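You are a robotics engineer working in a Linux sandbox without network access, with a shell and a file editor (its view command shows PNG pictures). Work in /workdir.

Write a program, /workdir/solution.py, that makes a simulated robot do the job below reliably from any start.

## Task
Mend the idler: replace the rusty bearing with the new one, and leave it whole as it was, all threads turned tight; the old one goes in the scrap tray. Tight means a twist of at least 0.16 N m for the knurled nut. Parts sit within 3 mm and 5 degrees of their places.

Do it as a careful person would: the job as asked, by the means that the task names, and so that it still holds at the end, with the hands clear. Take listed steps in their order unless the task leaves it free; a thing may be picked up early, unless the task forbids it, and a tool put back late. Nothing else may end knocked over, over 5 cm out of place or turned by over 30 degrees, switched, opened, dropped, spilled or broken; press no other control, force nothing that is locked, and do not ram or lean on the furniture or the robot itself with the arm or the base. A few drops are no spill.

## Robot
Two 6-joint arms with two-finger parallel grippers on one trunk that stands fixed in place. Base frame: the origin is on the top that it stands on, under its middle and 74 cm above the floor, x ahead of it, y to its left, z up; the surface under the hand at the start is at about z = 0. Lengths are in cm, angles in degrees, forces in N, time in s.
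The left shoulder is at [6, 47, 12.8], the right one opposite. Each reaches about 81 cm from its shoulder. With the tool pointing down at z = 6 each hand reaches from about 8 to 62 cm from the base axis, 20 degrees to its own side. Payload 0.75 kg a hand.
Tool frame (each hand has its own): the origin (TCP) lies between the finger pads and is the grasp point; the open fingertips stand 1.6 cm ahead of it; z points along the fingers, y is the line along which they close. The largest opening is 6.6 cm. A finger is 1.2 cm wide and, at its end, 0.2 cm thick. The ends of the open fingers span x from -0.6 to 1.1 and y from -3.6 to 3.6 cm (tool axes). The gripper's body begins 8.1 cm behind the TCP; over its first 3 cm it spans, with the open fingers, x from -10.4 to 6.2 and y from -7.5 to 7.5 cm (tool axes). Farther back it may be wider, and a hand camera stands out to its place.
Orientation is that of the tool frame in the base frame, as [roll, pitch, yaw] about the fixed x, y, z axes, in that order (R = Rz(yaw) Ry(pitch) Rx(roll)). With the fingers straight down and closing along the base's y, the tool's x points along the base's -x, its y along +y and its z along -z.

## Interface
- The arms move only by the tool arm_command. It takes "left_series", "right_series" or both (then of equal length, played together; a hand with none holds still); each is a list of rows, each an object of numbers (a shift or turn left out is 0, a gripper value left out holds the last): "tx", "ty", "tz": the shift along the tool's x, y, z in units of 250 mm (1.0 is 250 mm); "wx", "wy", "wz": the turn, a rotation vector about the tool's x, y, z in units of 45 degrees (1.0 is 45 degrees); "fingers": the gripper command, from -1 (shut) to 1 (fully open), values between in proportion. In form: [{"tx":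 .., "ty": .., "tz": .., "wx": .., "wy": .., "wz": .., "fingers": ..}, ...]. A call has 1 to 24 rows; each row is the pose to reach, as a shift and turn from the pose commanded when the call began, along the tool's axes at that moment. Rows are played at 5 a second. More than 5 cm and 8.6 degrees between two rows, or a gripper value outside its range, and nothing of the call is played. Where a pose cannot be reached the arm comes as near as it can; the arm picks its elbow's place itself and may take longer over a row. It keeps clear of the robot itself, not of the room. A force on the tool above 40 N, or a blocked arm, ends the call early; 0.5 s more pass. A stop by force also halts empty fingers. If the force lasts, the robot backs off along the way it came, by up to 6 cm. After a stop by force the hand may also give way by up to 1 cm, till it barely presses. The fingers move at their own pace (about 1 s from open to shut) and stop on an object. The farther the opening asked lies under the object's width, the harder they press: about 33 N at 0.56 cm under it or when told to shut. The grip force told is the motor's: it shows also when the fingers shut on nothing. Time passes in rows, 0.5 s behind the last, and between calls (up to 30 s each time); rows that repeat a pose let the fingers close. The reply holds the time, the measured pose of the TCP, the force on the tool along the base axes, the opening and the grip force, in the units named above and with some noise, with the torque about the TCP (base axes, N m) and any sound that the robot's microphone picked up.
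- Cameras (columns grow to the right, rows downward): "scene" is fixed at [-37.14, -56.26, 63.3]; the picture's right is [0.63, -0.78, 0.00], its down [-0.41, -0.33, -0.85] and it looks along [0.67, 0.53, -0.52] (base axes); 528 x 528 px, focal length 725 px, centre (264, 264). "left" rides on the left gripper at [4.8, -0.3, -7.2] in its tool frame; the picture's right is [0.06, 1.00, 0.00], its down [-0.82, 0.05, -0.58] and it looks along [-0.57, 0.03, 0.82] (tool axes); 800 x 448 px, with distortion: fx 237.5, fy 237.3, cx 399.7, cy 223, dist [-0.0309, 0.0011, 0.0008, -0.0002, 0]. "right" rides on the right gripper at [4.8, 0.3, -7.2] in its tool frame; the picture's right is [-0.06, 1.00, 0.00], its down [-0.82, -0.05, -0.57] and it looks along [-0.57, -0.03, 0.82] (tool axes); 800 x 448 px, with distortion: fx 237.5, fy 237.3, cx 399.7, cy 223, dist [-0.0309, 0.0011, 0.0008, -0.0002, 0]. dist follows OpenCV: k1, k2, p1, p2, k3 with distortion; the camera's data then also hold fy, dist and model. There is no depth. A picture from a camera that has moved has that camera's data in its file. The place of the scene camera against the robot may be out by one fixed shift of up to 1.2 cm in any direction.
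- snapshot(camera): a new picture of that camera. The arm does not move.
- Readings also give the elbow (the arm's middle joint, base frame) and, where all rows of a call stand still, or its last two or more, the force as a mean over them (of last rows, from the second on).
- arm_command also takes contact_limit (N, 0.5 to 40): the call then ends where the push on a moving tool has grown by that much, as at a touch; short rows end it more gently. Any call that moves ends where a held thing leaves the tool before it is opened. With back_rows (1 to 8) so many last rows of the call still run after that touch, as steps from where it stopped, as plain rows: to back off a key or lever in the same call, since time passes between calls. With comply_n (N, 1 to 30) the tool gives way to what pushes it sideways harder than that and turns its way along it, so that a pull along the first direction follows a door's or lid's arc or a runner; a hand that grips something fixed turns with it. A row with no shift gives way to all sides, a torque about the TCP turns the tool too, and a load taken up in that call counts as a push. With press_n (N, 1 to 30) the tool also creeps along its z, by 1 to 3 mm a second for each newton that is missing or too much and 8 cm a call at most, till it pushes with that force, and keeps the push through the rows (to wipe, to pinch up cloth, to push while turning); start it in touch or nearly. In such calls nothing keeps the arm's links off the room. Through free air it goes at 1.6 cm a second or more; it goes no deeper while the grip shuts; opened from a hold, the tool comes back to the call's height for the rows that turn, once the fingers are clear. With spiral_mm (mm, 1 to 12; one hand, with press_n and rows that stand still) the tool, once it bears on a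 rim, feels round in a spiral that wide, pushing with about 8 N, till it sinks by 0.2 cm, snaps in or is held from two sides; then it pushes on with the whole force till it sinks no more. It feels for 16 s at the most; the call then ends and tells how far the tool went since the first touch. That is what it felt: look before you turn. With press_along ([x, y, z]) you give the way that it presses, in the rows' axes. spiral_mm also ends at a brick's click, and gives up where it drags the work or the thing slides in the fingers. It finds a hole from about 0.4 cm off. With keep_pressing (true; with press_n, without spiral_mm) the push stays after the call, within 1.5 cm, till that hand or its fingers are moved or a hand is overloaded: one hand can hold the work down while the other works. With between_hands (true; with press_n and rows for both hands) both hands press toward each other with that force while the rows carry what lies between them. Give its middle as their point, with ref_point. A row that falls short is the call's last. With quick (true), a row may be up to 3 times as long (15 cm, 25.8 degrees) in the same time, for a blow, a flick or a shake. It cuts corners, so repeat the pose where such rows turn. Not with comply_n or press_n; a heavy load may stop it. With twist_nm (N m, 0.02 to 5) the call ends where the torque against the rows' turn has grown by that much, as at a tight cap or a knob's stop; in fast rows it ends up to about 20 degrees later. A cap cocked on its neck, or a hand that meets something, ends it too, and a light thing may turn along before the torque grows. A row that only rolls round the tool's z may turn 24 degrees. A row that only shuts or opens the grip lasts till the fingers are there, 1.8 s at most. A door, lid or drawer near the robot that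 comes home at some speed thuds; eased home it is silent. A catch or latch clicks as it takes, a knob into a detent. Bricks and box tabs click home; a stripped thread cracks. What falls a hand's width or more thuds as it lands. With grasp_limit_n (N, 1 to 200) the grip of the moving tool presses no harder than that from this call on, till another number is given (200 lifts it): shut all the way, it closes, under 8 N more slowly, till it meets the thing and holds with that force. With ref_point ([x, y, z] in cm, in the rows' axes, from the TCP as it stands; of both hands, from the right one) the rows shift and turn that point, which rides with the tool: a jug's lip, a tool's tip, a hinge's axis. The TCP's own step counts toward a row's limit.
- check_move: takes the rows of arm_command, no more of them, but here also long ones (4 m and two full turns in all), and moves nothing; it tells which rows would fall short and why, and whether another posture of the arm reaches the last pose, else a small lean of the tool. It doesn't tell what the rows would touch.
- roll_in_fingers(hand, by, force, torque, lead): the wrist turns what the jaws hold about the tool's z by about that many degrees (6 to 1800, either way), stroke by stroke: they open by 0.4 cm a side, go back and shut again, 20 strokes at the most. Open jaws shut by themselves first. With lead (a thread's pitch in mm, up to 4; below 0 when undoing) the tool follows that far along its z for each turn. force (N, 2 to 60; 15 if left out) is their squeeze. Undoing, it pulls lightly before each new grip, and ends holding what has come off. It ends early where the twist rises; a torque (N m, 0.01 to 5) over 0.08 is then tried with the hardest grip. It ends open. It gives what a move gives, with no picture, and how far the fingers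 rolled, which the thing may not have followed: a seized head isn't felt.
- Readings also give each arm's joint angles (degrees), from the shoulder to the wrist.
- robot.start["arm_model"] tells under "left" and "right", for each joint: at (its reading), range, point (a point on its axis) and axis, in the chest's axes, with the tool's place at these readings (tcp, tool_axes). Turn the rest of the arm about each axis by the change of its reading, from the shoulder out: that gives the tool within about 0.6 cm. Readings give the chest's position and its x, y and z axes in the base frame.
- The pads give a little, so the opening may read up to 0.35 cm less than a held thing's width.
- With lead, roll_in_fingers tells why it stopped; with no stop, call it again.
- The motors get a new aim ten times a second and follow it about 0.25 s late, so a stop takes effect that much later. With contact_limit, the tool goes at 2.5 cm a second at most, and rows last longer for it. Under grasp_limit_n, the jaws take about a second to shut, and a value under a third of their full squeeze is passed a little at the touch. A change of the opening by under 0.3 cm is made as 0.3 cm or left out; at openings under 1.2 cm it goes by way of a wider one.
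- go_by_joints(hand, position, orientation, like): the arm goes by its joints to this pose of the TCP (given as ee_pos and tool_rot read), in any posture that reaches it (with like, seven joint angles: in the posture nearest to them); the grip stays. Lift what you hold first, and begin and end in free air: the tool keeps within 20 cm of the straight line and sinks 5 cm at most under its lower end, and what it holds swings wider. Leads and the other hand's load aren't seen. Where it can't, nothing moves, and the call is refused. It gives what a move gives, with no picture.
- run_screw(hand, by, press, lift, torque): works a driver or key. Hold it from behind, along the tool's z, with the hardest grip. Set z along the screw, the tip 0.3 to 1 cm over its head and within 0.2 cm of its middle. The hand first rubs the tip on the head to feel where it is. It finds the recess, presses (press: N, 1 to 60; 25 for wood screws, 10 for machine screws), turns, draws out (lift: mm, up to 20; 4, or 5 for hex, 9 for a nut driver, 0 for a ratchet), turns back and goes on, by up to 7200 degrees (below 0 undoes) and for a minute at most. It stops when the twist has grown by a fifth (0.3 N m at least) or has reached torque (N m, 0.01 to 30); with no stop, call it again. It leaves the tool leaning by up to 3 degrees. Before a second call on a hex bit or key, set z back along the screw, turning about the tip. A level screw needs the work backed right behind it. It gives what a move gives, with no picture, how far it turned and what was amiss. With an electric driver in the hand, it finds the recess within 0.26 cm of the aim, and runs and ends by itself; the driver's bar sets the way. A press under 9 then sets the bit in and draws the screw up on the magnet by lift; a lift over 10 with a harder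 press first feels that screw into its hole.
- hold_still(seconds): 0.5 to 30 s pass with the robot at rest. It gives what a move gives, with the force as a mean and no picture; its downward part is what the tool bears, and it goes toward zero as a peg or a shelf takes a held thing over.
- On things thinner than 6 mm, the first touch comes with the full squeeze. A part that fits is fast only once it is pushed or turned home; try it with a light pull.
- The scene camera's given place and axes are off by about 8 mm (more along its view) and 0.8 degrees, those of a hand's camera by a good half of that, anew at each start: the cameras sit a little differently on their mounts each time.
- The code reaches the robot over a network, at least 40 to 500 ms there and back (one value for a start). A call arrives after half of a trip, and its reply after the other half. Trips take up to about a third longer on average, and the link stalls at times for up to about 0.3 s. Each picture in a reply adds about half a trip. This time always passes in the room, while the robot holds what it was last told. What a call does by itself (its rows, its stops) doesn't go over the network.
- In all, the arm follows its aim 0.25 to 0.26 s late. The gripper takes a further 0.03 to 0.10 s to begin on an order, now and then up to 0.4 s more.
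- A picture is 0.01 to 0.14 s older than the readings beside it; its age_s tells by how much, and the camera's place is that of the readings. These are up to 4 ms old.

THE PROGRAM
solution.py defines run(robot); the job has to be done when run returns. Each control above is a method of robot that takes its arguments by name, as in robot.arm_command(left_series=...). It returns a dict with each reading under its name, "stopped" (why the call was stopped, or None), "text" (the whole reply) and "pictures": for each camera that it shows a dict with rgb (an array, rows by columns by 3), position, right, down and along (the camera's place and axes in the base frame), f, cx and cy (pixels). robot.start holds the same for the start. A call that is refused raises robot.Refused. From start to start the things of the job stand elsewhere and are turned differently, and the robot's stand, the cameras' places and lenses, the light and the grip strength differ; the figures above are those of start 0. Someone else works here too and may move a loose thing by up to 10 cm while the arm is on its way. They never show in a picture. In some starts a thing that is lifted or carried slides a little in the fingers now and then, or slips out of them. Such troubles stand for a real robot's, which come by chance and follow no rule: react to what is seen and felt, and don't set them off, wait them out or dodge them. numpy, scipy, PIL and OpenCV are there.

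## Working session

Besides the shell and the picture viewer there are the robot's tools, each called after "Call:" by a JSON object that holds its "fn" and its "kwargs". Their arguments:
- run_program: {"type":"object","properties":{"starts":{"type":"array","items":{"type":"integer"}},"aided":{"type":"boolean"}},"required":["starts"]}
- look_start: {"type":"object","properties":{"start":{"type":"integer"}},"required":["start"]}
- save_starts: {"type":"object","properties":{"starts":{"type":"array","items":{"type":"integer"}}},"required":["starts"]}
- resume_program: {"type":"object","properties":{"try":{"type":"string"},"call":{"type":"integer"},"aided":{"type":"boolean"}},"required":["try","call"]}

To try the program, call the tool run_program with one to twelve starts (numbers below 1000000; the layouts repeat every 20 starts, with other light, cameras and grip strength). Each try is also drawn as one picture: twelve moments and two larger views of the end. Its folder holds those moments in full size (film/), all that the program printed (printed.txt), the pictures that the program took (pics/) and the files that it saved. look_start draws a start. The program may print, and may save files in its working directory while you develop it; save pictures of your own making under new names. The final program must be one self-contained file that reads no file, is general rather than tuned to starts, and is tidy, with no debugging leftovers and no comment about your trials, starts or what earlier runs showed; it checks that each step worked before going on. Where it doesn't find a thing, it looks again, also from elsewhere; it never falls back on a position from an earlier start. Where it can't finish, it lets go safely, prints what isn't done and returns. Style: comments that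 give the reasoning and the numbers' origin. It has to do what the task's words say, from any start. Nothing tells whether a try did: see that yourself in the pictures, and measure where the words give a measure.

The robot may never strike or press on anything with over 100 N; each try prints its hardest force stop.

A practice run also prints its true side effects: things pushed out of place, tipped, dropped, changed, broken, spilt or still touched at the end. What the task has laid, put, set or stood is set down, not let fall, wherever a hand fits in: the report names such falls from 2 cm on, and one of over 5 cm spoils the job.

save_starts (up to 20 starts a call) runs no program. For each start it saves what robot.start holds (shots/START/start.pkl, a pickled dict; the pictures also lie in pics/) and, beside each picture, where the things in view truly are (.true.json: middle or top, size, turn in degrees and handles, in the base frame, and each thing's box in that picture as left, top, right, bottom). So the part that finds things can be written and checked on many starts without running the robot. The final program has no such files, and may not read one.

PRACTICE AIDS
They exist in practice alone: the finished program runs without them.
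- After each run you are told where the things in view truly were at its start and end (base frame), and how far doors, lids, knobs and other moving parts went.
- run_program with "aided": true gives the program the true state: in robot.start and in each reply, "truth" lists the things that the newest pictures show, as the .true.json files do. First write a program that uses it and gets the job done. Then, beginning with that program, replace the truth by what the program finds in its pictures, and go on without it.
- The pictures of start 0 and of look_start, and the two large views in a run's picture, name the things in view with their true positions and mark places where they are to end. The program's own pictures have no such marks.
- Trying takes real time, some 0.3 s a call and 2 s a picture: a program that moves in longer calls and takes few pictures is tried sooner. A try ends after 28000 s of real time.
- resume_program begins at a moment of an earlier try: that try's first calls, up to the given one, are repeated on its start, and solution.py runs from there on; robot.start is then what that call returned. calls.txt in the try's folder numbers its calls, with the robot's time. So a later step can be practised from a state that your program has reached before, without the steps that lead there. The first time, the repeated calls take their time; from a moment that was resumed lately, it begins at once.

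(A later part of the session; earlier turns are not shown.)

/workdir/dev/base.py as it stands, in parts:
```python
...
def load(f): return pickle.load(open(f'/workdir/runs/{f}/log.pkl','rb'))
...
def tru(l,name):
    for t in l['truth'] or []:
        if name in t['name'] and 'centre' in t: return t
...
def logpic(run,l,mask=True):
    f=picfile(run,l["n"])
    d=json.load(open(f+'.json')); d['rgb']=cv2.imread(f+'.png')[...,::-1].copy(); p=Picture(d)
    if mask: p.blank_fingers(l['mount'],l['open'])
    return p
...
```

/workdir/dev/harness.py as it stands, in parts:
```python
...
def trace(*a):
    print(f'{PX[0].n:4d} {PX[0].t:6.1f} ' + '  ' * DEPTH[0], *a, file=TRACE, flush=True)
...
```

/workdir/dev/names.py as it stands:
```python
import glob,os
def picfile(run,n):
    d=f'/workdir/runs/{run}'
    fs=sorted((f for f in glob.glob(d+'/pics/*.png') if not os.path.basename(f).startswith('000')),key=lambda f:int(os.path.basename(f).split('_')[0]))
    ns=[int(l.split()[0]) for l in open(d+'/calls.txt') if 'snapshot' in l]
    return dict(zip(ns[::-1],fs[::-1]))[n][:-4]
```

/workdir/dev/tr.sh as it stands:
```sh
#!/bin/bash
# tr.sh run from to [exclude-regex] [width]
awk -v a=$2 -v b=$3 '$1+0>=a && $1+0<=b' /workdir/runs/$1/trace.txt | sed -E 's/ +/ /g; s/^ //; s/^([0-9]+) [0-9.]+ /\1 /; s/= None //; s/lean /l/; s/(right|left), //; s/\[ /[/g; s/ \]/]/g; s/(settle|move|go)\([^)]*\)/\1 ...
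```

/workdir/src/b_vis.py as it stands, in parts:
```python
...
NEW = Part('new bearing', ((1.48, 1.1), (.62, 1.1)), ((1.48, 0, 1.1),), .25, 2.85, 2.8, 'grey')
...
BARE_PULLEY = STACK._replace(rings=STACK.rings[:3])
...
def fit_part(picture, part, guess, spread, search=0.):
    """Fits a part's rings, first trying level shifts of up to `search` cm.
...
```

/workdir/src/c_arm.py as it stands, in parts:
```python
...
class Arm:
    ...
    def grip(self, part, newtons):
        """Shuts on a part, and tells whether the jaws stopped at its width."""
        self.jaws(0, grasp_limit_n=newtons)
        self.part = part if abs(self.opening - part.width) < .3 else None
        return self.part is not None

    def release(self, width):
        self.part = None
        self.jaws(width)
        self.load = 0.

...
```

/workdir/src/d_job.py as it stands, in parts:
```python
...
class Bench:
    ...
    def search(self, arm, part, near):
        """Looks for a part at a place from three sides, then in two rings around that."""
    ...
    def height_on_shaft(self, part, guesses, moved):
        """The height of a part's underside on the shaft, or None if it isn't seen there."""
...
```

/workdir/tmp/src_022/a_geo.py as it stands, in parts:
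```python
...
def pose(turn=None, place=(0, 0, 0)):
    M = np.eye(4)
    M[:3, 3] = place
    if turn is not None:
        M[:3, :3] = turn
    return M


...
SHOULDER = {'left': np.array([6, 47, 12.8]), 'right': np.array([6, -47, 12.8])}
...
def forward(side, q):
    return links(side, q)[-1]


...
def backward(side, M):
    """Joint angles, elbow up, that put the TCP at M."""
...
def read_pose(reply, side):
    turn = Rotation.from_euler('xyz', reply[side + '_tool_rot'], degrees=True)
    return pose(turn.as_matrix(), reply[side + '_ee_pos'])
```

View /workdir/tmp/m026.png

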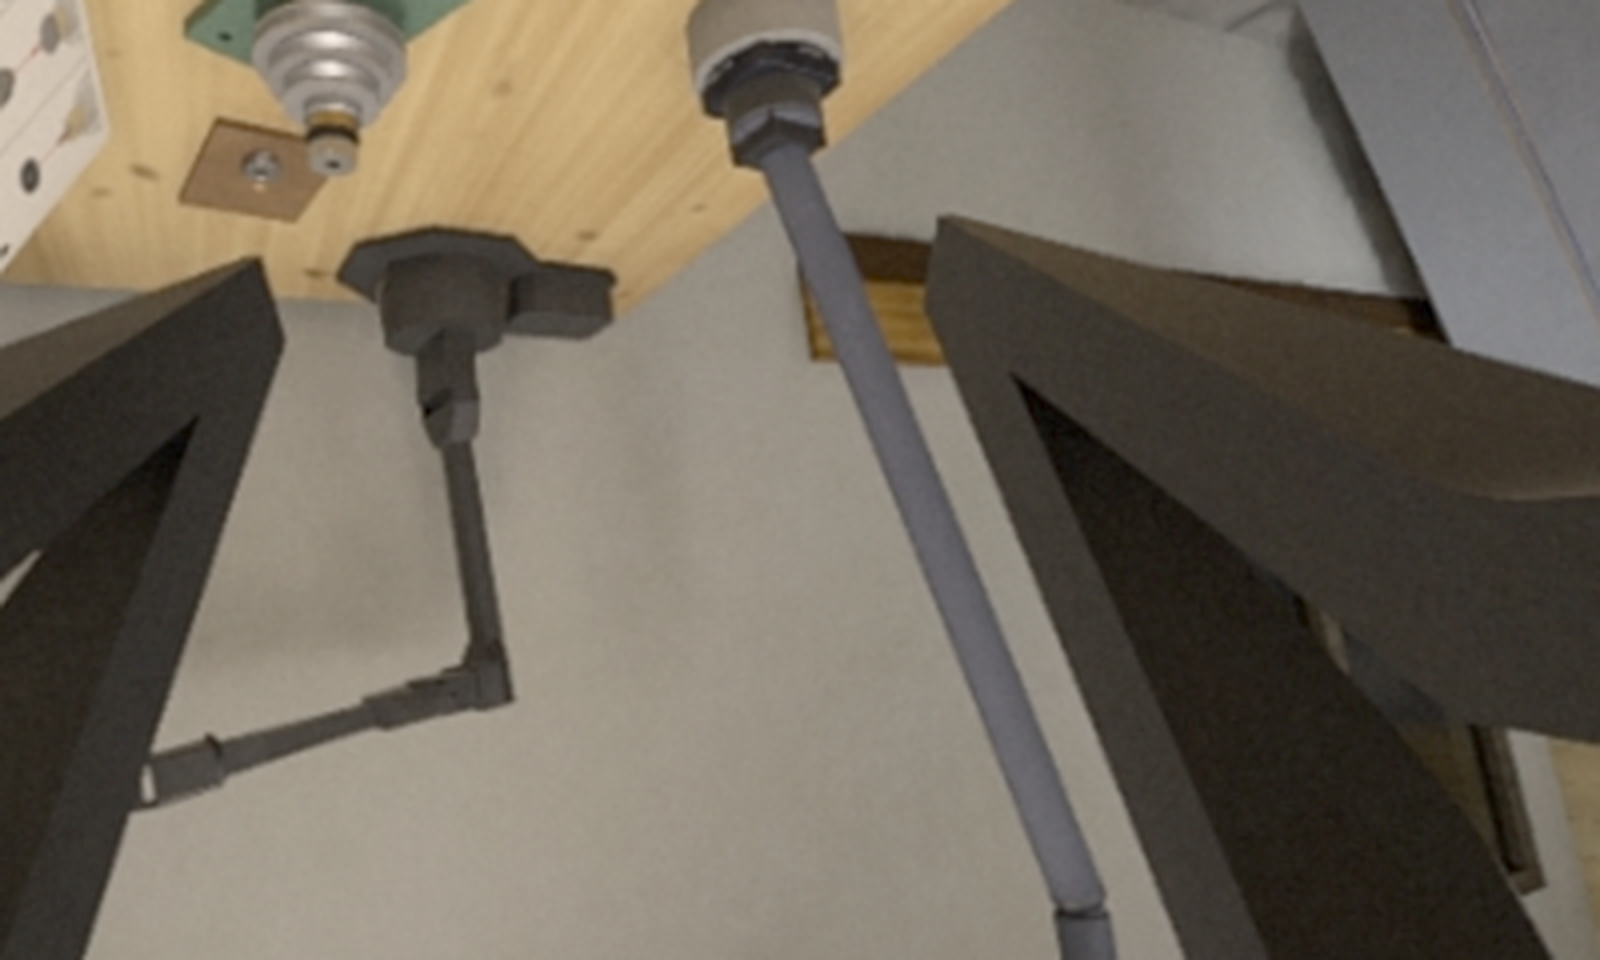

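```bash
cd /workdir && cat dev/base.py | head -60; cat dev/harness.py; cat > dev/t25.py <<'EOF'
exec(open('/workdir/dev/base.py').read())
import glob,sys
for r in sys.argv[1:]:
  for run in sorted(glob.glob(f'/workdir/runs/{r}*')):
    L=load(run.split('/')[-1])
    out=[]
    for side in 'left','right':
        s=np.sign(SHOULDER[side][1]); best=(-9,); bx=(-9,)
        for i,c in enumerate(L['calls']):
            rep=c[-1] if isinstance(c,(tuple,list)) else c
            if side+'_ee_pos' not in rep: continue
            q=backward(side,read_pose(rep,side))
            over=30*np.sin(np.radians(q[1]))*np.sin(np.radians(q[0]))*s
            back=-30*np.sin(np.radians(q[1]))*np.cos(np.radians(q[0]))
            if rep.get('stopped') and 'blocked' in rep['stopped'] and side in rep['stopped']: print('  blocked',i,q.round(1),round(over,2))
            best=max(best,(round(over,1),i)); bx=max(bx,(round(back,1),i))
        out.append((side,best,bx))
    print(run.split('/')[-1],out)
EOF
python3 dev/t25.py 025 021
```

```text
import pickle,sys,glob
exec(open('/workdir/src/a_geo.py').read()); exec(open('/workdir/src/b_vis.py').read())
np.set_printoptions(precision=2,suppress=True,linewidth=200)
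def load(f): return pickle.load(open(f'/workdir/runs/{f}/log.pkl','rb'))
def pic_of(l):
    p=Picture(l['p'])
    if 'mount' in l: p.blank_fingers(l['mount'],l['open'])
    return p
def tru(l,name):
    for t in l['truth'] or []:
        if name in t['name'] and 'centre' in t: return t
def draw(p,M,part,half=60,sc=3,txt=''):
    P,_=outline(p,M,part); uv=p.project(carry(M,P)); c=p.project(carry(M,[[0,0,part.solid[-1][2]/2]]))[0]
    A=np.array([[sc,0,sc*(half-c[0])],[0,sc,sc*(half-c[1])]],float)
    im=cv2.warpAffine(np.uint8(p.image[...,::-1]).copy(),A,(int(2*half*sc),)*2,flags=cv2.INTER_CUBIC)
    for u in uv@A[:,:2].T+A[:,2]: cv2.circle(im,tuple(np.int32(u*16)),12,(0,255,0),-1,cv2.LINE_AA,4)
    cv2.putText(im,txt,(3,14),0,.45,(0,255,255),1); return im
def montage(ims,cols,out):
    while len(ims)%cols: ims.append(ims[0]*0)
    cv2.imwrite(out,np.vstack([np.hstack(ims[i:i+cols]) for i in range(0,len(ims),cols)]))
import json; exec(open("/workdir/dev/names.py").read())
def logpic(run,l,mask=True):
    f=picfile(run,l["n"])
    d=json.load(open(f+'.json')); d['rgb']=cv2.imread(f+'.png')[...,::-1].copy(); p=Picture(d)
    if mask: p.blank_fingers(l['mount'],l['open'])
    return p
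def pics(run): return {l['n']:l for l in load(run)['pics']}


# ======================= DEV HARNESS =======================
import pickle, traceback, sys, functools
np.set_printoptions(precision=2, suppress=True, linewidth=220)
class Proxy:
    def __init__(s, robot, n=0):
        s.r, s.n, s.start, s.Refused, s.truth, s.t = robot, n, robot.start, robot.Refused, {}, 0
        s.note(robot.start)
    def note(s, r):
        s.t = r.get('t', s.t); s.last = r
        for t in r.get('truth') or []:
            if 'centre' in t: s.truth[t['name']] = dict(t, n=s.n)
    def __getattr__(s, k):
        f = getattr(s.r, k)
        def g(**kw):
            try: r = f(**kw)
            except s.Refused as e: trace('REFUSED', e); print('[refused]', end=' '); raise
            s.n += 1; s.note(r); return r
        return g
TRACE = open('trace.txt', 'w'); LOG = []; CALLS = []; DEPTH = [0]; PX = [None]; JOB = [None]
def trace(*a):
    print(f'{PX[0].n:4d} {PX[0].t:6.1f} ' + '  ' * DEPTH[0], *a, file=TRACE, flush=True)
def brief(v):
    if isinstance(v, Arm): return v.side
    if isinstance(v, Part): return v.name
    if isinstance(v, Picture): return 'pic'
    if isinstance(v, np.ndarray): return f'{v[:3,3]}/{lean(v):.1f}' if v.shape == (4, 4) else str(v)
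    if isinstance(v, (float, np.floating)): return f'{v:.2f}'
    if isinstance(v, tuple) and len(v) < 4: return '(' + ','.join(map(brief, v)) + ')'
    if isinstance(v, (list, type({}.values()))): return f'[{len(v)}]'
    return str(v)[:60]
def tipof(a):
    B = a.bracket()[:3, 3] if a.anchor is not None else 0
    return f'tip {a.tool()[:3,3]-B} lean {lean(a.tool()):.1f} q5 {a.q[5]:.0f} open {a.opening:.2f} Mz {a.twist:.2f}' + (f' part {(a.tool()@a.held)[:3,3]-B}/{lean(a.tool()@a.held):.1f}' if a.part and a.held is not None else '') + (f' STOP {a.stopped}' if a.stopped else '')
def traced(cls, name, head=False):
    import inspect
    static = isinstance(inspect.getattr_static(cls, name), staticmethod); f = getattr(cls, name)
    def g(*a, **k):
        arm = next((x for x in a if isinstance(x, Arm)), None)
        if arm is None and not static and name not in ('spot', 'free_place'): arm = a[0].main
        args = ', '.join([brief(x) for x in a[0 if static else 1:]] + [f'{n}={brief(v)}' for n, v in k.items()])
        if name in ('refit', 'spot', 'spot_slab'): args = ''
        if head: trace(f'> {name}({args})')
        DEPTH[0] += 1
        try: r = f(*a, **k)
        finally: DEPTH[0] -= 1
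        if name != 'refit' or sys._getframe(1).f_code.co_name in ('grasp', 'lay'):
            trace(f'< {name}' if head else f'{name}({args})', '=', brief(r), tipof(arm) if arm else '', f'held {brief(arm.held)}' if name == 'measure_held' else '')
        return r
    setattr(cls, name, staticmethod(g) if static else g)
for n in 'settle lower roll grip release move'.split(): traced(Arm, n)
for n in HEADS.split(): traced(Job, n, True)
for n in LINES.split(): traced(Job, n)
_snap, _call, _sight = Arm.snap, Arm.call, Arm.sight
SEEN = {}
def snap(self):
    p = _snap(self); P = PX[0]
    LOG.append(dict(n=P.n, side=self.side, cam=self.camera(), tool=self.tool(), B=None if self.anchor is None else self.bracket(), open=self.opening, mount=self.mount, lens=self.lens(), held=self.held, part=self.part and self.part.name, truth=P.last.get('truth'), fn=sys._getframe(1).f_code.co_name + '/' + sys._getframe(2).f_code.co_name))
    for k, t in P.truth.items():
        if t['n'] == P.n and 'leaflet' not in k:
            v = (t['centre'], t['tilt'], t['yaw'] if 'brack' in k or 'nut' in k else 0)
            if SEEN.get(k) != v: SEEN[k] = v; trace('      TRUE', k, *v)
    return p
def call(self, rows, **kw):
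    try: _call(self, rows, **kw)
    finally:
        r = PX[0].last; h = self.side
        CALLS.append(dict(n=PX[0].n, side=h, q=self.q, qc=self.command, way=self.way.copy(), F=r.get(h + '_mean force', r[h + '_force']), M=r[h + '_wrist_torque'], load=self.load, part=self.part and self.part.name))
        if self.stopped: trace('STOPPED', self.stopped, 'F', r[h + '_force'])
        for l in r['text'].split('\n'):
            if any(w in l.lower() for w in ('sound', 'thud', 'click', 'crack', 'heard')): trace('SOUND', l[:150])
        if VERBOSE and self.part: trace('   .', tipof(self), 'F', np.array(r.get(h + '_mean force', r[h + '_force'])))
def sight(self, *a, **k):
    b = inv(self.bracket()) @ self.tool(); r = _sight(self, *a, **k); d = (inv(self.bracket()) @ self.tool())[:3, 3] - b[:3, 3]
    trace('sighted', r, 'shift', d)
    if LOG: LOG[-1].update(cam=self.camera(), tool=self.tool(), B=self.bracket(), mount=self.mount, lens=self.lens())
    return r
Arm.snap, Arm.call, Arm.sight = snap, call, sight
PARTS = {p.name: p for p in (NUT, STACK, OLD, NEW)}
def enc(v):
    return ('part', v.name) if isinstance(v, Part) else ('arm', v.side) if isinstance(v, Arm) else ('list', [enc(x) for x in v]) if isinstance(v, list) else ('dict', [(enc(k), enc(x)) for k, x in v.items()]) if isinstance(v, dict) else ('raw', v)
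def dump(job):
    return dict(n=PX[0].n, job={k: enc(v) for k, v in job.__dict__.items()}, arms={a.side: {k: enc(v) for k, v in a.__dict__.items() if k != 'robot'} for a in job.arms})
def restore(robot, S):
    job = Job.__new__(Job); arms = {h: Arm.__new__(Arm) for h in S['arms']}
    dec = lambda e: PARTS[e[1]] if e[0] == 'part' else arms[e[1]] if e[0] == 'arm' else [dec(x) for x in e[1]] if e[0] == 'list' else {dec(k): dec(x) for k, x in e[1]} if e[0] == 'dict' else e[1]
    for h, a in arms.items(): a.__dict__.update({k: dec(v) for k, v in S['arms'][h].items()}, robot=robot)
    job.__dict__.update({k: dec(v) for k, v in S['job'].items()})
    return job
SHORT = 'survey nutoff stackoff scrap newon stackon nuton rest'.split()
_ti = Trouble.__init__
def ti(self, *a):
    _ti(self, *a); trace('TROUBLE', *a); print(f'[{PX[0].n}: {a[0]}]', end=' ')
Trouble.__init__ = ti
def run(robot):
    import time; t0 = time.time()
    S = pickle.load(open(f'{RESUME[0]}/ck_{RESUME[1]}.pkl', 'rb')) if RESUME else None
    P = PX[0] = Proxy(robot, S['n'] if S else 0)
    job = JOB[0] = restore(P, S) if S else Job(P)
    steps = list(zip(SHORT, [f for _, f in job.steps()]))
    if S: steps = steps[SHORT.index(RESUME[1]):]
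    try:
        for name, step in steps:
            pickle.dump(dump(job), open(f'ck_{name}.pkl', 'wb'))
            trace('=====', name); print(f'{name}@{P.n}', end=' ')
            job.persist(step, (Trouble, robot.Refused))
            if name == UNTIL: break
        print('DONE', P.n, P.t, job.main.side, f'wall {time.time() - t0:.0f} cpu {time.process_time():.0f}')
    except Exception as e:
        trace(traceback.format_exc()); print('FAILED', P.n, repr(e))
    pickle.dump(dict(pics=LOG, calls=CALLS), open('log.pkl', 'wb'))
025_start12 [('left', (-9,), (-9,)), ('right', (-9,), (-9,))]
025_start13 [('left', (-9,), (-9,)), ('right', (-9,), (-9,))]
025_start14 [('left', (-9,), (-9,)), ('right', (-9,), (-9,))]
025_start15 [('left', (-9,), (-9,)), ('right', (-9,), (-9,))]
025_start16 [('left', (-9,), (-9,)), ('right', (-9,), (-9,))]
025_start17 [('left', (-9,), (-9,)), ('right', (-9,), (-9,))]
025_start18 [('left', (-9,), (-9,)), ('right', (-9,), (-9,))]
025_start19 [('left', (-9,), (-9,)), ('right', (-9,), (-9,))]
021_start10 [('left', (-9,), (-9,)), ('right', (-9,), (-9,))]
021_start11 [('left', (-9,), (-9,)), ('right', (-9,), (-9,))]
021_start3 [('left', (-9,), (-9,)), ('right', (-9,), (-9,))]
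021_start4 [('left', (-9,), (-9,)), ('right', (-9,), (-9,))]
021_start6 [('left', (-9,), (-9,)), ('right', (-9,), (-9,))]
021_start7 [('left', (-9,), (-9,)), ('right', (-9,), (-9,))]
021_start8 [('left', (-9,), (-9,)), ('right', (-9,), (-9,))]
021_start9 [('left', (-9,), (-9,)), ('right', (-9,), (-9,))]
```

```bash
cd /workdir && cat > dev/t25.py <<'EOF'
exec(open('/workdir/dev/base.py').read())
import glob,sys
for r in sys.argv[1:]:
  for run in sorted(glob.glob(f'/workdir/runs/{r}*')):
    L=load(run.split('/')[-1])
    out=[]
    T={}
    for l in L['pics']:
        for t in l['truth'] or []:
            if 'centre' in t: T.setdefault(t['name'],t['centre'][:2])
    for side in 'left','right':
        s=np.sign(SHOULDER[side][1]); best=(-9,); bx=(-9,); hy=(0,)
        for c in L['calls']:
            if c['side']!=side: continue
            q=c['q']
            over=30*np.sin(np.radians(q[1]))*np.sin(np.radians(q[0]))*s
            back=-30*np.sin(np.radians(q[1]))*np.cos(np.radians(q[0]))
            if run.endswith('start12') and c['n'] in (17,38,59,80,109): print('  blocked',c['n'],q.round(1),round(over,2))
            best=max(best,(round(float(over),1),c['n'])); bx=max(bx,(round(float(back),1),c['n'])); hy=max(hy,(round(float(abs(forward(side,q)[1,3]))),c['n']))
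        out.append((side,best,bx,hy))
    print(run.split('/')[-1],out,[v for k,v in T.items() if 'new' in k or 'tray' in k or 'brack' in k])
EOF
python3 dev/t25.py 025 021; python3 - <<'EOF'
import pickle,glob,json
import numpy as np
for s in range(20):
    d=pickle.load(open(f'/workdir/shots/{s}/start.pkl','rb'))
    T={}
    for f in glob.glob(f'/workdir/shots/{s}/pics/*.true.json'):
        J=json.load(open(f))
        for t in (J if isinstance(J,list) else J.get('things',[])):
            if 'centre' in t: T[t['name']]=t['centre'][:2]
    print(s,d['left_ee_pos'],d['right_ee_pos'],{k[:10]:v for k,v in T.items() if any(w in k for w in('new','tray','brack'))})
EOF
```

```text
  blocked 17 [-30.3 -26.5 110.2   0.7  94.4  -2.3] 6.74
  blocked 38 [-41.3 -23.5 107.5  -0.6  96.4  -0.3] 7.89
  blocked 59 [-33.4 -25.2 109.2  -0.3  96.7  -1. ] 7.02
  blocked 80 [-33.  -25.5 110.5   1.3  94.4  -3.4] 7.04
  blocked 109 [-40.6 -23.8 109.5  -2.9  99.9   7.4] 7.89
025_start12 [('left', (8.1, 101), (11.6, 19), (47, 100)), ('right', (8.5, 3), (11.4, 99), (47, 99))] [[26.5, 7.8], [27.2, 28.1], [33.7, -26.7]]
025_start13 [('left', (8.4, 17), (13.1, 25), (47, 514)), ('right', (8.6, 3), (11.1, 292), (48, 292))] [[14.5, 0.5], [36.7, 40.4], [39.0, -12.8]]
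025_start14 [('left', (10.8, 25), (14.5, 25), (47, 501)), ('right', (15.8, 11), (11.1, 333), (47, 333))] [[12.7, 17.8], [26.8, 27.8], [16.7, -29.8]]
025_start15 [('left', (12.3, 27), (14.3, 31), (47, 511)), ('right', (8.4, 3), (11.0, 264), (47, 264))] [[14.6, 2.6], [21.3, 28.9], [22.7, -19.7]]
025_start16 [('left', (8.0, 3), (12.3, 219), (47, 344)), ('right', (8.3, 19), (11.2, 18), (48, 531))] [[15.0, -5.7], [25.0, 35.5], [25.7, -26.3]]
025_start17 [('left', (8.3, 17), (11.5, 529), (48, 529)), ('right', (8.6, 3), (11.2, 202), (47, 239))] [[16.6, 8.7], [29.5, 28.7], [38.2, -28.5]]
025_start18 [('left', (8.3, 3), (16.3, 259), (46, 294)), ('right', (8.5, 19), (11.2, 18), (48, 546))] [[24.7, -1.2], [25.1, 44.0], [31.1, -24.5]]
025_start19 [('left', (9.5, 319), (11.1, 17), (47, 39)), ('right', (8.6, 3), (11.0, 331), (48, 331))] [[32.6, 11.2], [33.8, 39.5], [34.6, -28.9]]
021_start10 [('left', (8.4, 17), (16.6, 25), (47, 500)), ('right', (8.5, 3), (11.2, 194), (48, 229))] [[26.4, 3.2], [24.0, 37.5], [39.4, -20.9]]
021_start11 [('left', (8.3, 17), (11.3, 258), (47, 16)), ('right', (8.5, 3), (11.0, 259), (47, 611))] [[23.7, 5.9], [36.2, 37.6], [37.9, -28.4]]
021_start3 [('left', (8.1, 17), (14.9, 26), (47, 267)), ('right', (8.6, 3), (11.0, 263), (47, 263))] [[22.4, 7.9], [32.6, 45.9], [33.0, -22.7]]
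021_start4 [('left', (8.3, 17), (13.0, 206), (49, 520)), ('right', (8.6, 3), (11.1, 208), (47, 275))] [[22.0, 5.2], [37.7, 40.6], [41.9, -18.9]]
021_start6 [('left', (8.2, 17), (12.0, 258), (48, 531)), ('right', (8.4, 3), (11.3, 260), (47, 260))] [[23.3, 1.7], [34.4, 37.9], [29.8, -23.5]]
021_start7 [('left', (11.7, 19), (16.8, 25), (47, 565)), ('right', (8.3, 3), (11.3, 271), (47, 2))] [[5.5, 20.3], [26.2, 31.4], [25.5, -21.4]]
021_start8 [('left', (10.8, 360), (11.7, 26), (47, 17)), ('right', (8.2, 3), (11.2, 193), (47, 229))] [[23.5, 17.2], [32.3, 39.9], [28.0, -22.1]]
021_start9 [('left', (8.3, 18), (14.9, 26), (47, 17)), ('right', (8.3, 3), (11.0, 241), (48, 241))] [[27.1, 15.8], [26.1, 34.3], [25.8, -20.1]]
0 [39.62, 46.95, 25.62] [32.5, -36.37, 26.12] {'idler brac': [22.5, -7.5], 'new bearin': [33.2, 19.4], 'scrap tray': [28.3, -32.2]}
1 [33.67, 11.15, 25.9] [32.33, -14.55, 25.95] {'idler brac': [21.3, 5.1], 'new bearin': [40.4, 29.0], 'scrap tray': [32.1, -24.5]}
2 [39.57, 46.98, 25.68] [32.73, -31.21, 26.09] {'idler brac': [19.1, -6.1], 'new bearin': [27.9, 32.7], 'scrap tray': [23.8, -25.4]}
3 [31.4, 16.46, 25.96] [34.5, -8.28, 25.85] {'idler brac': [22.4, 7.9], 'new bearin': [32.6, 45.9], 'scrap tray': [33.0, -22.7]}
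4 [33.05, 12.72, 25.93] [34.14, -9.37, 25.88] {'idler brac': [22.0, 5.2], 'new bearin': [37.7, 40.6], 'scrap tray': [41.9, -18.9]}
5 [27.16, 10.43, 30.22] [32.61, -13.92, 28.14] {'idler brac': [41.0, 4.7], 'new bearin': [38.3, 35.3], 'scrap tray': [42.2, -27.1]}
6 [32.76, 13.61, 25.96] [31.21, -16.74, 25.94] {'idler brac': [23.3, 1.7], 'new bearin': [34.4, 37.9], 'scrap tray': [29.8, -23.5]}
7 [29.01, 30.24, 34.91] [30.05, -47.0, 32.55] {'idler brac': [5.5, 20.3], 'new bearin': [26.2, 31.4], 'scrap tray': [25.5, -21.4]}
8 [28.44, 30.76, 35.37] [30.02, -46.97, 32.62] {'idler brac': [23.5, 17.2], 'new bearin': [32.3, 39.9], 'scrap tray': [28.0, -22.1]}
9 [30.97, 28.25, 33.56] [30.04, -47.0, 32.57] {'idler brac': [27.1, 15.8], 'new bearin': [26.1, 34.3], 'scrap tray': [25.8, -20.1]}
10 [32.82, 13.36, 25.91] [32.86, -13.29, 25.96] {'idler brac': [26.4, 3.2], 'new bearin': [24.0, 37.5], 'scrap tray': [39.4, -20.9]}
11 [31.9, 15.51, 26.04] [32.55, -13.96, 25.9] {'idler brac': [23.7, 5.9], 'new bearin': [36.2, 37.6], 'scrap tray': [37.9, -28.4]}
12 [30.16, 18.71, 29.39] [34.4, -8.53, 25.85] {'idler brac': [26.5, 7.8], 'new bearin': [27.2, 28.1], 'scrap tray': [33.7, -26.7]}
13 [33.61, 11.41, 25.87] [32.2, -14.82, 25.95] {'idler brac': [14.5, 0.5], 'new bearin': [36.7, 40.4], 'scrap tray': [39.0, -12.8]}
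14 [33.14, 35.12, 26.07] [30.05, -47.01, 32.53] {'idler brac': [12.7, 17.8], 'new bearin': [26.8, 27.8], 'scrap tray': [16.7, -29.8]}
15 [34.26, 9.27, 25.88] [32.48, -14.1, 25.99] {'idler brac': [14.6, 2.6], 'new bearin': [21.3, 28.9], 'scrap tray': [22.7, -19.7]}
16 [29.96, 47.02, 31.22] [35.92, -46.3, 31.55] {'idler brac': [15.0, -5.7], 'new bearin': [25.0, 35.5], 'scrap tray': [25.7, -26.3]}
17 [29.53, 19.67, 26.05] [34.67, -7.51, 25.85] {'idler brac': [16.6, 8.7], 'new bearin': [29.5, 28.7], 'scrap tray': [38.2, -28.5]}
18 [28.37, 6.16, 28.17] [29.73, -19.4, 28.59] {'idler brac': [24.7, -1.2], 'new bearin': [25.1, 44.0], 'scrap tray': [31.1, -24.5]}
19 [34.23, 24.08, 26.09] [34.96, -6.23, 25.82] {'idler brac': [32.6, 11.2], 'new bearin': [33.8, 39.5], 'scrap tray': [34.6, -28.9]}
```

```bash
cd /workdir && cat > dev/t26.py <<'EOF'
import glob,re,sys
for r in sys.argv[1:]:
  for f in sorted(glob.glob(f'/workdir/runs/{r}*/trace.txt')):
    cur=None; out=[]
    for l in open(f):
        m=re.search(r'open (\d\.\d+)',l)
        if ' grip(' in l and '= True' in l and 'pulley' in l: cur=[float(m[1])]; out.append(cur)
        elif ' release(' in l: cur=None
        elif cur is not None and m and ' part ' in l: cur.append(float(m[1]))
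    print(f.split('/')[-2],[(c[0],round(min(c)-c[0],2),round(max(c)-c[0],2)) for c in out])
EOF
python3 dev/t26.py 021 023 025; grep -n -E "TROUBLE" runs/025_start14/trace.txt; dev/tr.sh 025_start14 255 350 "sighted|move\(|settle" 190
```

```text
021_start10 [(3.21, 0.0, 0.0), (3.21, 0.0, 0.0)]
021_start11 [(3.22, 0.0, 0.0), (3.22, 0.0, 0.0)]
021_start3 [(3.22, -0.02, 0.0), (3.2, 0.0, 0.0)]
021_start4 [(3.21, 0.0, 0.0), (3.21, 0.0, 0.0)]
021_start6 [(3.2, 0.0, 0.0), (3.2, 0.0, 0.0)]
021_start7 [(3.21, 0.0, 0.0), (3.21, 0.0, 0.0)]
021_start8 [(3.21, 0.0, 0.0), (3.21, 0.0, 0.0)]
021_start9 [(3.2, 0.0, 0.0), (3.2, 0.0, 0.0)]
023_start11 []
025_start12 []
025_start13 [(3.21, 0.0, 0.0), (3.21, 0.0, 0.0)]
025_start14 [(3.22, 0.0, 0.0), (3.22, 0.0, 0.0)]
025_start15 [(3.2, 0.0, 0.0), (3.2, 0.0, 0.0)]
025_start16 [(3.21, 0.0, 0.0), (3.21, 0.0, 0.0), (3.21, 0.0, 0.0)]
025_start17 [(3.22, 0.0, 0.0), (3.22, 0.0, 0.0)]
025_start18 [(3.22, 0.0, 0.0), (3.22, 0.0, 0.0)]
025_start19 [(3.21, -0.26, 0.0)]
509: 288  509.9  TROUBLE the new bearing is not down on its seat
536: 307  535.1  TROUBLE the new bearing is not down on its seat
563: 328  562.4  TROUBLE the new bearing is not down on its seat
255 . tip [-0.01 0.55 12.31] l2.8 q5 2 open 2.88 Mz 0.01 part [0.09 0.11 12.02]/0.4 F [-2.4 11. -5.9]
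256 . tip [-0.25 0.43 12.32] l3.0 q5 2 open 2.88 Mz -0.03 part [-0.16 -0.01 12.02]/0.3 F [-1.3 10.7 -4.6]
256 go tip [-0.25 0.43 12.32] l3.0 q5 2 open 2.88 Mz -0.03 part [-0.16 -0.01 12.02]/0.3 
257 TRUE new bearing [12.6, 17.9, 12.6] 3 0
257 < approach = pic tip [-0.21 0.43 12.3] l3.0 q5 2 open 2.88 Mz -0.03 part [-0.12 -0.01 12.01]/0.3 
257 measure_held(pic) = True tip [-0.21 0.43 12.3] l3.0 q5 2 open 2.88 Mz -0.03 part [-0.12 -0.04 11.98]/0.2 held [-0.49 -0.01 0.3]/3.3
258 . tip [-0.02 0.47 11.57] l3.2 q5 2 open 2.88 Mz 0.00 part [0.07 0.01 11.24]/0.1 F [0. -1.5 6.6]
258 move tip [-0.02 0.47 11.57] l3.2 q5 2 open 2.88 Mz 0.00 part [0.07 0.01 11.24]/0.1 
259 TRUE new bearing [12.8, 17.9, 11.9] 3 0
259 measure_held(pic) = True tip [-0. 0.48 11.56] l3.1 q5 2 open 2.88 Mz 0.00 part [0.1 -0.02 11.22]/0.2 held [-0.52 -0. 0.31]/3.2
260 . tip [-0.11 0.47 11.5] l3.2 q5 2 open 2.88 Mz -0.07 part [0. -0.03 11.16]/0.1 F [0.9 -1.2 5.]
261 TRUE new bearing [12.7, 17.9, 11.9] 3 0
261 measure_held(pic) = True tip [-0.13 0.46 11.52] l3.2 q5 2 open 2.88 Mz -0.07 part [-0.02 -0.04 11.18]/0.7 held [-0.52 0. 0.31]/3.9
261 < hover tip [-0.13 0.46 11.52] l3.2 q5 2 open 2.88 Mz -0.07 part [-0.02 -0.04 11.18]/0.7 
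262 . tip [-0.11 0.48 10.5] l3.5 q5 2 open 2.88 Mz 0.07 part [-0. -0.02 10.16]/0.4 F [-0.5 -1.4 5.6]
262 move tip [-0.11 0.48 10.5] l3.5 q5 2 open 2.88 Mz 0.07 part [-0. -0.02 10.16]/0.4 
263 TRUE new bearing [12.7, 17.9, 10.8] 3 0
263 measure_held(pic) = True tip [-0.1 0.51 10.52] l3.5 q5 2 open 2.88 Mz 0.07 part [0. 0.06 10.22]/2.0 held [-0.48 0.01 0.27]/1.4
263 < hover tip [-0.1 0.51 10.52] l3.5 q5 2 open 2.88 Mz 0.07 part [0. 0.06 10.22]/2.0 
264 . tip [-0.09 0.49 10.35] l1.6 q5 2 open 2.88 Mz 0.02 part [0.02 0.04 10.06]/0.3 F [3.5 -11.8 1.4]
265 . tip [-0.1 0.49 10.29] l1.6 q5 2 open 2.88 Mz -0.05 part [0. 0.03 10.]/0.2 F [2.1 -11.2 2.5]
266 . tip [-0.06 0.48 10.05] l1.3 q5 2 open 2.88 Mz 0.04 part [0.05 0.03 9.77]/0.1 F [1. -4.1 5.2]
267 . tip [-0.15 0.49 9.96] l1.2 q5 2 open 2.88 Mz 0.01 part [-0.05 0.03 9.68]/0.2 F [0.8 -2.1 6.3]
268 . tip [-0.12 0.44 9.91] l1.3 q5 2 open 2.88 Mz -0.03 part [-0.02 -0.02 9.62]/0.4 F [-0.5 1.1 4.2]
269 . tip [-0.12 0.42 9.83] l1.3 q5 2 open 2.88 Mz -0.03 part [-0.02 -0.04 9.54]/0.4 F [0.4 -1.6 9.7]
270 . tip [-0.12 0.4 9.71] l1.1 q5 2 open 2.88 Mz 0.03 part [-0.01 -0.06 9.43]/0.4 F [2.1 -2.7 10.5]
270 lower([12.09 18.63 9.48]/1.4) = True tip [-0.12 0.4 9.71] l1.1 q5 2 open 2.88 Mz 0.03 part [-0.01 -0.06 9.43]/0.4 
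271 . tip [-0.11 0.41 9.05] l1.4 q5 2 open 2.88 Mz 0.06 part [-0. -0.05 8.77]/0.2 F [-0.2 -3.6 9.7]
272 TRUE new bearing [12.7, 17.8, 9.4] 1 0
273 . tip [-0.13 0.41 8.52] l1.4 q5 2 open 2.88 Mz 0.12 part [-0.02 -0.05 8.23]/0.3 F [-1.5 0. 4.8]
274 TRUE new bearing [12.7, 17.8, 8.8] 1 0
274 < slide = 8.24 tip [-0.1 0.41 8.52] l1.5 q5 2 open 2.88 Mz 0.12 part [0.01 -0.05 8.24]/0.3 
275 . tip [-0.18 0.51 7.81] l1.7 q5 1 open 2.76 Mz 0.10 part [-0.07 0.06 7.53]/0.3 F [-0.8 -4.2 7.9]
276 TRUE new bearing [12.7, 17.8, 8.2] 1 0
277 . tip [-0.14 0.55 6.68] l1.8 q5 1 open 2.76 Mz 0.11 part [-0.03 0.09 6.4]/0.4 F [-2.4 1.8 6.]
278 TRUE new bearing [12.7, 17.8, 7.3] 0 0
279 . tip [-0.16 0.55 5.37] l1.6 q5 2 open 2.76 Mz 0.06 part [-0.05 0.09 5.09]/0.4 F [-2.5 0.9 10.7]
280 TRUE new bearing [12.7, 17.8, 6.0] 0 0
281 . tip [-0.17 0.53 3.88] l1.6 q5 1 open 2.76 Mz 0.04 part [-0.06 0.08 3.6]/0.2 F [-0.5 -1.8 13.5]
282 TRUE new bearing [12.7, 17.8, 4.5] 0 0
283 . tip [-0.19 0.54 2.81] l1.5 q5 2 open 2.76 Mz -0.01 part [-0.08 0.08 2.53]/0.2 F [0.4 -4.4 14.4]
284 TRUE new bearing [12.7, 17.8, 3.4] 0 0
284 < slide = 2.53 tip [-0.17 0.54 2.81] l1.5 q5 2 open 2.76 Mz -0.01 part [-0.07 0.08 2.53]/0.2 
285 . tip [-0.16 0.54 2.81] l1.5 q5 2 open 2.76 Mz 0.02 part [-0.05 0.08 2.53]/0.1 F [-0.7 3.6 0.3]
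287 move tip [-0.02 0.48 12.95] l1.2 q5 1 open 4.07 Mz 0.02 
288 height_on_shaft(new bearing, [2.53 2.23 2.83], 0.10) = 3.14 tip [-0.07 0.46 12.9] l1.2 q5 1 open 4.07 Mz 0.02 
288 TROUBLE the new bearing is not down on its seat
291 move tip [-0.14 0.5 15.88] l1.5 q5 1 open 4.67 Mz -0.01 
293 < recover tip [-0.14 0.5 15.88] l1.5 q5 1 open 4.67 Mz -0.01 
295 go tip [-0.1 0.37 13.04] l0.2 q5 3 open 4.26 Mz 0.02 
296 < approach = pic tip [-0.07 0.41 13.06] l0.2 q5 3 open 4.26 Mz 0.02 
297 move tip [-0.16 0.27 5.4] l0.3 q5 2 open 4.26 Mz -0.02 
299 move tip [-0.18 0.17 2.78] l0.3 q5 2 open 4.26 Mz -0.10 
303 grip(new bearing, 200) = True tip [-0.08 0.28 2.7] l0.4 q5 1 open 2.76 Mz 0.06 part [0.03 -0.19 2.43]/1.6 
303 < grip_on_shaft tip [-0.08 0.28 2.7] l0.4 q5 1 open 2.76 Mz 0.06 part [-0.02 -0. 2.53]/0.4 
303 < slide = 2.53 tip [-0.08 0.28 2.7] l0.4 q5 1 open 2.76 Mz 0.06 part [-0.02 -0. 2.53]/0.4 
304 . tip [-0.07 0.28 2.7] l0.5 q5 1 open 2.76 Mz -0.01 part [-0.01 -0. 2.53]/0.5 F [1.8 -1.8 1.3]
306 move tip [-0.34 0.15 12.82] l0.5 q5 1 open 4.07 Mz 0.02 
307 height_on_shaft(new bearing, [2.53 2.23 2.83], 0.10) = 3.14 tip [-0.39 0.15 12.81] l0.6 q5 1 open 4.07 Mz 0.02 
307 TROUBLE the new bearing is not down on its seat
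310 move tip [-0.46 0.23 15.9] l0.3 q5 1 open 4.67 Mz 0.02 
312 < recover tip [-0.46 0.23 15.9] l0.3 q5 1 open 4.67 Mz 0.02 
314 go tip [0.2 0.12 13.21] l0.3 q5 2 open 4.28 Mz -0.02 
315 < approach = pic tip [0.25 0.12 13.21] l0.3 q5 2 open 4.28 Mz -0.02 
317 move tip [0.05 0.3 5.3] l0.4 q5 2 open 4.28 Mz -0.02 
319 move tip [0.08 0.34 2.75] l0.2 q5 2 open 4.28 Mz -0.01 
324 grip(new bearing, 200) = True tip [-0.08 0.24 2.81] l0.3 q5 2 open 2.78 Mz -0.02 part [-0.02 -0.05 2.63]/0.2 
324 < grip_on_shaft tip [-0.08 0.24 2.81] l0.3 q5 2 open 2.78 Mz -0.02 part [-0.03 -0.01 2.53]/0.1 
324 < slide = 2.53 tip [-0.08 0.24 2.81] l0.3 q5 2 open 2.78 Mz -0.02 part [-0.03 -0.01 2.53]/0.1 
325 . tip [-0.07 0.24 2.8] l0.3 q5 2 open 2.78 Mz 0.01 part [-0.02 -0.01 2.52]/0.1 F [-0.8 3.2 0.5]
327 move tip [-0.23 0.18 12.91] l0.1 q5 2 open 4.07 Mz 0.00 
328 height_on_shaft(new bearing, [2.53 2.23 2.83], 0.10) = 3.11 tip [-0.22 0.19 12.89] l0.1 q5 2 open 4.07 Mz 0.00 
328 TROUBLE the new bearing is not down on its seat
331 move tip [-0.19 0.21 15.78] l0.0 q5 2 open 4.67 Mz -0.01 
333 < recover tip [-0.19 0.21 15.78] l0.0 q5 2 open 4.67 Mz -0.01 
335 go tip [0.19 0.26 13.2] l0.6 q5 2 open 4.28 Mz 0.02 
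336 < approach = pic tip [0.19 0.25 13.22] l0.6 q5 2 open 4.28 Mz 0.02 
338 move tip [0.21 0.22 5.37] l0.2 q5 2 open 4.28 Mz -0.02 
340 move tip [0.03 0.28 2.76] l0.5 q5 2 open 4.28 Mz -0.03 
343 grip(new bearing, 200) = True tip [-0.11 0.26 2.65] l0.2 q5 2 open 2.76 Mz 0.04 part [-0.06 0.02 2.38]/0.1 
343 < grip_on_shaft tip [-0.11 0.26 2.65] l0.2 q5 2 open 2.76 Mz 0.04 part [-0.05 -0.01 2.53]/0.1 
343 < slide = 2.53 tip [-0.11 0.26 2.65] l0.2 q5 2 open 2.76 Mz 0.04 part [-0.05 -0.01 2.53]/0.1 
344 . tip [-0.1 0.26 2.65] l0.2 q5 2 open 2.76 Mz -0.03 part [-0.04 -0.01 2.53]/0.1 F [-0.4 5. -4.8]
346 move tip [-0.07 0.39 13.04] l0.3 q5 1 open 4.07 Mz -0.02 
347 height_on_shaft(new bearing, [2.53 2.23 2.83], 0.10) = 3.09 tip [-0.1 0.38 13.04] l0.3 q5 1 open 4.07 Mz -0.02 
347 ===== stackon
349 go tip [27.79 13.67 14.27] l0.1 q5 2 open 4.97 Mz -0.01 
350 spot() = [41.04 30.97 -0.09]/0.5 
350 < search = [41.04 30.97 -0.09]/0.5 tip [27.79 13.67 14.27] l0.1 q5 2 open 4.97 Mz -0.01 
```

```bash
cd /workdir && cat > dev/t27.py <<'EOF'
exec(open('/workdir/dev/base.py').read())
import re
for r in sys.argv[1:]:
  for run in sorted(glob.glob(f'/workdir/runs/{r}*')):
    run=run.split('/')[-1]; L=load(run)['pics']; tr=open(f'/workdir/runs/{run}/trace.txt').read()
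    out=[]
    for a,b in zip(L,L[1:]):
        if 'slide' in a['fn'] and 'height_on' in b['fn'] and a['part'] in('new bearing','pulley'):
            part=NEW if a['part']!='pulley' else BARE_PULLEY
            p=logpic(run,a,False)
            M,share=fit_part(p,part,inv(a['lens'])@a['held'],(.5,.05,.4,.7,6,.01),.5)
            z0=(a['tool']@a['held'])[2,3]
            fits=[fit_part(p,part,inv(a['cam'])@pose(None,a['B'][:3,3]+[0,0,z]),(.04,.04,.3,.5,.5,.01)) for z in z0+np.array([0,-.3,.3,.6])]
            M2,s2=max(fits,key=lambda f:f[1])
            m=re.search(rf'^ *{b["n"]} .*height_on_shaft.*\) = (\S+)',tr,re.M)
            t=tru(a,a['part'])
            out.append(f"{a['part'][:3]} felt {z0:.2f} held {(a['cam']@M)[2,3]:.2f}({share:.2f}) shaft {(a['cam']@M2)[2,3]:.2f}({s2:.2f}) far {m[1]} true {t and t['centre'][2]}")
    print(run[4:],' | '.join(out))
EOF
python3 dev/t27.py 021 025; grep -h "height_on_shaft(nut, \[1\]" runs/02[135]*/trace.txt | awk '{print $7}' | tr '\n' ' '
```

```text
start10 
start11 
start3 
start4 
start6 
start7 
start8 
start9 
start12 
start13 new felt 2.36 held 2.63(0.38) shaft 2.78(0.41) far 2.72 true 3.4 | pul felt 3.89 held 3.89(0.53) shaft 3.88(0.52) far 3.89 true 6.4
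start14 new felt 2.53 held 2.88(0.52) shaft 3.01(0.46) far 3.14 true 3.4 | pul felt 3.82 held 3.80(0.49) shaft 3.93(0.52) far 3.90 true 6.5
start15 new felt 2.54 held 2.78(0.57) shaft 2.79(0.51) far 2.81 true 3.4 | pul felt 3.84 held 3.89(0.61) shaft 3.87(0.57) far 3.87 true 6.4
start16 new felt 2.66 held 2.82(0.39) shaft 2.89(0.41) far 2.78 true 3.4 | pul felt 3.86 held 3.88(0.46) shaft 3.88(0.49) far 3.86 true 6.4
start17 new felt 2.38 held 2.74(0.50) shaft 2.85(0.43) far 2.76 true 3.4 | pul felt 3.89 held 3.89(0.55) shaft 3.88(0.55) far 3.86 true 6.4
start18 new felt 2.29 held 2.35(0.39) shaft 2.87(0.41) far 2.81 true 3.4 | pul felt 3.88 held 3.83(0.48) shaft 3.86(0.50) far 3.87 true 6.4
start19 
10.13 10.08 10.13 10.17 10.14 10.05 10.11 
```

```bash
cd /workdir && dev/tr.sh 025_start16 326 346 "sighted|move\(|settle" 190; echo; dev/tr.sh 025_start18 84 112 "sighted|move\(|settle" 190
```

```text
326 washer_offset(pic, [25.84 -15.33 20.18]/35.4, [28.09 -11.94 -0.09]/0.2) = [-0.02 0.02 -0.06] tip [13.01 -6.26 11.71] l0.3 q5 1 open 4.97 Mz -0.02 
328 go tip [12.76 -6.7 9.45] l0.3 q5 2 open 4.97 Mz 0.00 
329 refit() = ([28.07 -11.95 -0.07]/0.3,0.62) 
330 move tip [12.68 -6.51 6.5] l0.3 q5 2 open 4.97 Mz 0.00 
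333 refit() = ([28.05 -11.95 -0.1]/0.2,0.63) 
334 move tip [12.73 -6.58 4.2] l0.4 q5 2 open 4.97 Mz -0.01 
335 refit() = ([28.06 -11.96 -0.05]/0.3,0.65) 
336 grip(pulley, 200) = True tip [12.76 -6.65 4.09] l0.3 q5 2 open 3.21 Mz -0.04 part [13.07 -6.16 3.94]/0.4 
337 . tip [12.71 -6.76 5.59] l0.9 q5 2 open 3.21 Mz 0.02 part [12.85 -6.51 1.45]/0.7 F [0.4 -1.2 -13.5]
337 move tip [12.71 -6.76 5.59] l0.9 q5 2 open 3.21 Mz 0.02 part [12.85 -6.51 1.45]/0.7 
338 TRUE step pulley [27.9, -12.4, 4.1] 1 0
338 TRUE flanged bush [27.9, -12.4, 6.1] 1 0
338 TRUE end washer [27.9, -12.3, 7.5] 1 0
338 measure_held(right) = True tip [12.71 -6.76 5.59] l0.9 q5 2 open 3.21 Mz 0.02 part [12.87 -6.5 1.46]/0.4 held [-0.37 -0.01 4.12]/0.6
338 < grasp = True tip [12.71 -6.76 5.59] l0.9 q5 2 open 3.21 Mz 0.02 part [12.87 -6.5 1.46]/0.4 
338 < pick tip [12.71 -6.76 5.59] l0.9 q5 2 open 3.21 Mz 0.02 part [12.87 -6.5 1.46]/0.4 
339 measure_held(right) = True tip [12.71 -6.76 5.59] l0.9 q5 2 open 3.21 Mz 0.02 part [12.88 -6.5 1.48]/0.3 held [-0.37 -0.02 4.11]/0.7
340 . tip [-0.32 -0.22 16.51] l0.7 q5 36 open 3.21 Mz 0.07 part [-0.08 0.02 12.4]/0.1 F [-3.7 -17.3 -11.5]
341 . tip [-0.32 -0.22 16.52] l0.7 q5 36 open 3.21 Mz 0.07 part [-0.08 0.02 12.41]/0.1 F [-3.38 -17.87 -11.06]
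341 go tip [-0.32 -0.22 16.52] l0.7 q5 36 open 3.21 Mz 0.07 part [-0.08 0.02 12.41]/0.1 
342 TRUE step pulley [14.9, -5.9, 14.5] 2 0
342 TRUE flanged bush [15.0, -5.9, 16.5] 2 0
342 TRUE end washer [15.1, -5.8, 17.9] 2 0
342 < approach = pic tip [-0.36 -0.2 16.48] l0.7 q5 36 open 3.21 Mz 0.07 part [-0.13 0.04 12.37]/0.1 
342 measure_held(pic) = False tip [-0.36 -0.2 16.48] l0.7 q5 36 open 3.21 Mz 0.07 part [-0.13 0.04 12.37]/0.1 held [-0.37 -0.02 4.11]/0.7
342 TROUBLE the pulley has shifted in the jaws
345 . tip [-0.44 -0.16 19.25] l0.8 q5 36 open 3.21 Mz -0.02 part [-0.21 0.06 15.14]/0.1 F [-0.6 -2.1 -11.9]
345 move tip [-0.44 -0.16 19.25] l0.8 q5 36 open 3.21 Mz -0.02 part [-0.21 0.06 15.14]/0.1 
345 < recover tip [-0.44 -0.16 19.25] l0.8 q5 36 open 3.21 Mz -0.02 part [-0.21 0.06 15.14]/0.1 
346 TRUE step pulley [14.9, -5.9, 17.3] 2 0
346 TRUE flanged bush [14.9, -5.8, 19.3] 2 0
346 TRUE end washer [15.0, -5.7, 20.7] 2 0
346 measure_held(right) = False tip [-0.44 -0.16 19.25] l0.8 q5 36 open 3.21 Mz -0.02 part [-0.21 0.06 15.14]/0.1 held [-0.37 -0.02 4.11]/0.7
346 free_place(5, [2]) = [32. -1. 0.]/0.0 
346 free_place(7.41, [1], [32. -1. 0.]/0.0) = [28. -12. 0.]/0.0 

84 TRUE idler bracket [24.7, -1.2, 5.5] 0 -116.0
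84 TRUE knurled nut [24.7, -1.2, 11.4] 0 128.0
84 height_on_shaft(nut, [10.72 10.42 11.02], 0.05) = 10.68 tip [0.09 0.28 11.01] l0.4 q5 166 open 4.03 Mz 0.02 
89 grip(nut, 18) = True tip [-0.07 0.45 11.37] l1.0 q5 166 open 2.55 Mz 0.07 part [-0.12 0.09 10.94]/0.8 
89 < regrip_nut tip [-0.07 0.45 11.37] l1.0 q5 166 open 2.55 Mz 0.07 part [-0.13 0.02 10.68]/0.6 
90 . tip [0.16 0.41 11.52] l1.2 q5 -165 open 2.52 Mz -0.08 part [-0.1 0.07 10.83]/1.0 F [4.8 12.9 0.3]
90 roll(-332, 20) = -331.06 tip [0.16 0.41 11.52] l1.2 q5 -165 open 2.52 Mz -0.08 part [-0.1 0.07 10.83]/1.0 
90 spin_nut(-1) = True tip [0.16 0.41 11.52] l1.2 q5 -165 open 2.52 Mz -0.08 part [-0.1 0.07 10.83]/1.0 
91 . tip [0.16 0.42 11.61] l1.2 q5 -165 open 2.52 Mz 0.08 part [-0.1 0.07 10.93]/0.9 F [-8.4 -19.2 -17.7]
92 . tip [0.16 0.42 11.77] l1.2 q5 -165 open 2.52 Mz 0.08 part [-0.1 0.07 11.09]/0.9 F [-8. -17.9 -16.]
93 . tip [0.16 0.42 11.93] l1.1 q5 -165 open 2.52 Mz 0.06 part [-0.1 0.08 11.25]/0.8 F [-9.2 -17.8 -17.]
94 . tip [0.17 0.44 12.06] l1.1 q5 -165 open 2.48 Mz 0.05 part [-0.09 0.1 11.38]/0.8 F [-9.2 -18. -16.4]
94 nut_is_free() = True tip [0.17 0.44 12.06] l1.1 q5 -165 open 2.48 Mz 0.05 part [-0.09 0.1 11.38]/0.8 
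95 TROUBLE the nut slipped out of the right hand
95 STOPPED stopped in row 5 (right hand): the held thing left the tool; the commanded pose is now the measured one F [-5.7, -12.9, -4.6]
100 move tip [0.48 0.45 13.95] l0.8 q5 -165 open 4.65 Mz 0.01 
101 TRUE knurled nut [24.7, -1.2, 11.6] 0 92.0
101 height_on_shaft(nut, [10.1 10.45 10.8], 0.20) = 10.77 tip [0.5 0.47 13.94] l0.8 q5 -165 open 4.65 Mz 0.01 
101 < recover tip [0.5 0.47 13.94] l0.8 q5 -165 open 4.65 Mz 0.01 
105 move tip [-0.14 0.07 13.42] l0.4 q5 1 open 3.85 Mz -0.01 
105 go tip [-0.14 0.07 13.42] l0.4 q5 1 open 3.85 Mz -0.01 
106 < approach = pic tip [-0.01 0.05 13.46] l0.4 q5 1 open 3.85 Mz -0.01 
107 move tip [-0.04 -0.05 11.39] l0.3 q5 1 open 3.85 Mz -0.02 
109 grip(nut, 200) = True tip [-0.02 -0.03 11.35] l0.2 q5 1 open 2.55 Mz -0.05 part [0.14 0.38 10.67]/0.6 
109 < grip_on_shaft tip [-0.02 -0.03 11.35] l0.2 q5 1 open 2.55 Mz -0.05 part [-0.01 0. 10.77]/0.1 
110 . tip [0.05 -0.01 11.37] l0.3 q5 -49 open 2.55 Mz -0.06 part [0.03 0.03 10.78]/0.4 F [1.7 11.8 0.6]
110 roll(-50, 3) = -49.90 tip [0.05 -0.01 11.37] l0.3 q5 -49 open 2.55 Mz -0.06 part [0.03 0.03 10.78]/0.4 
```

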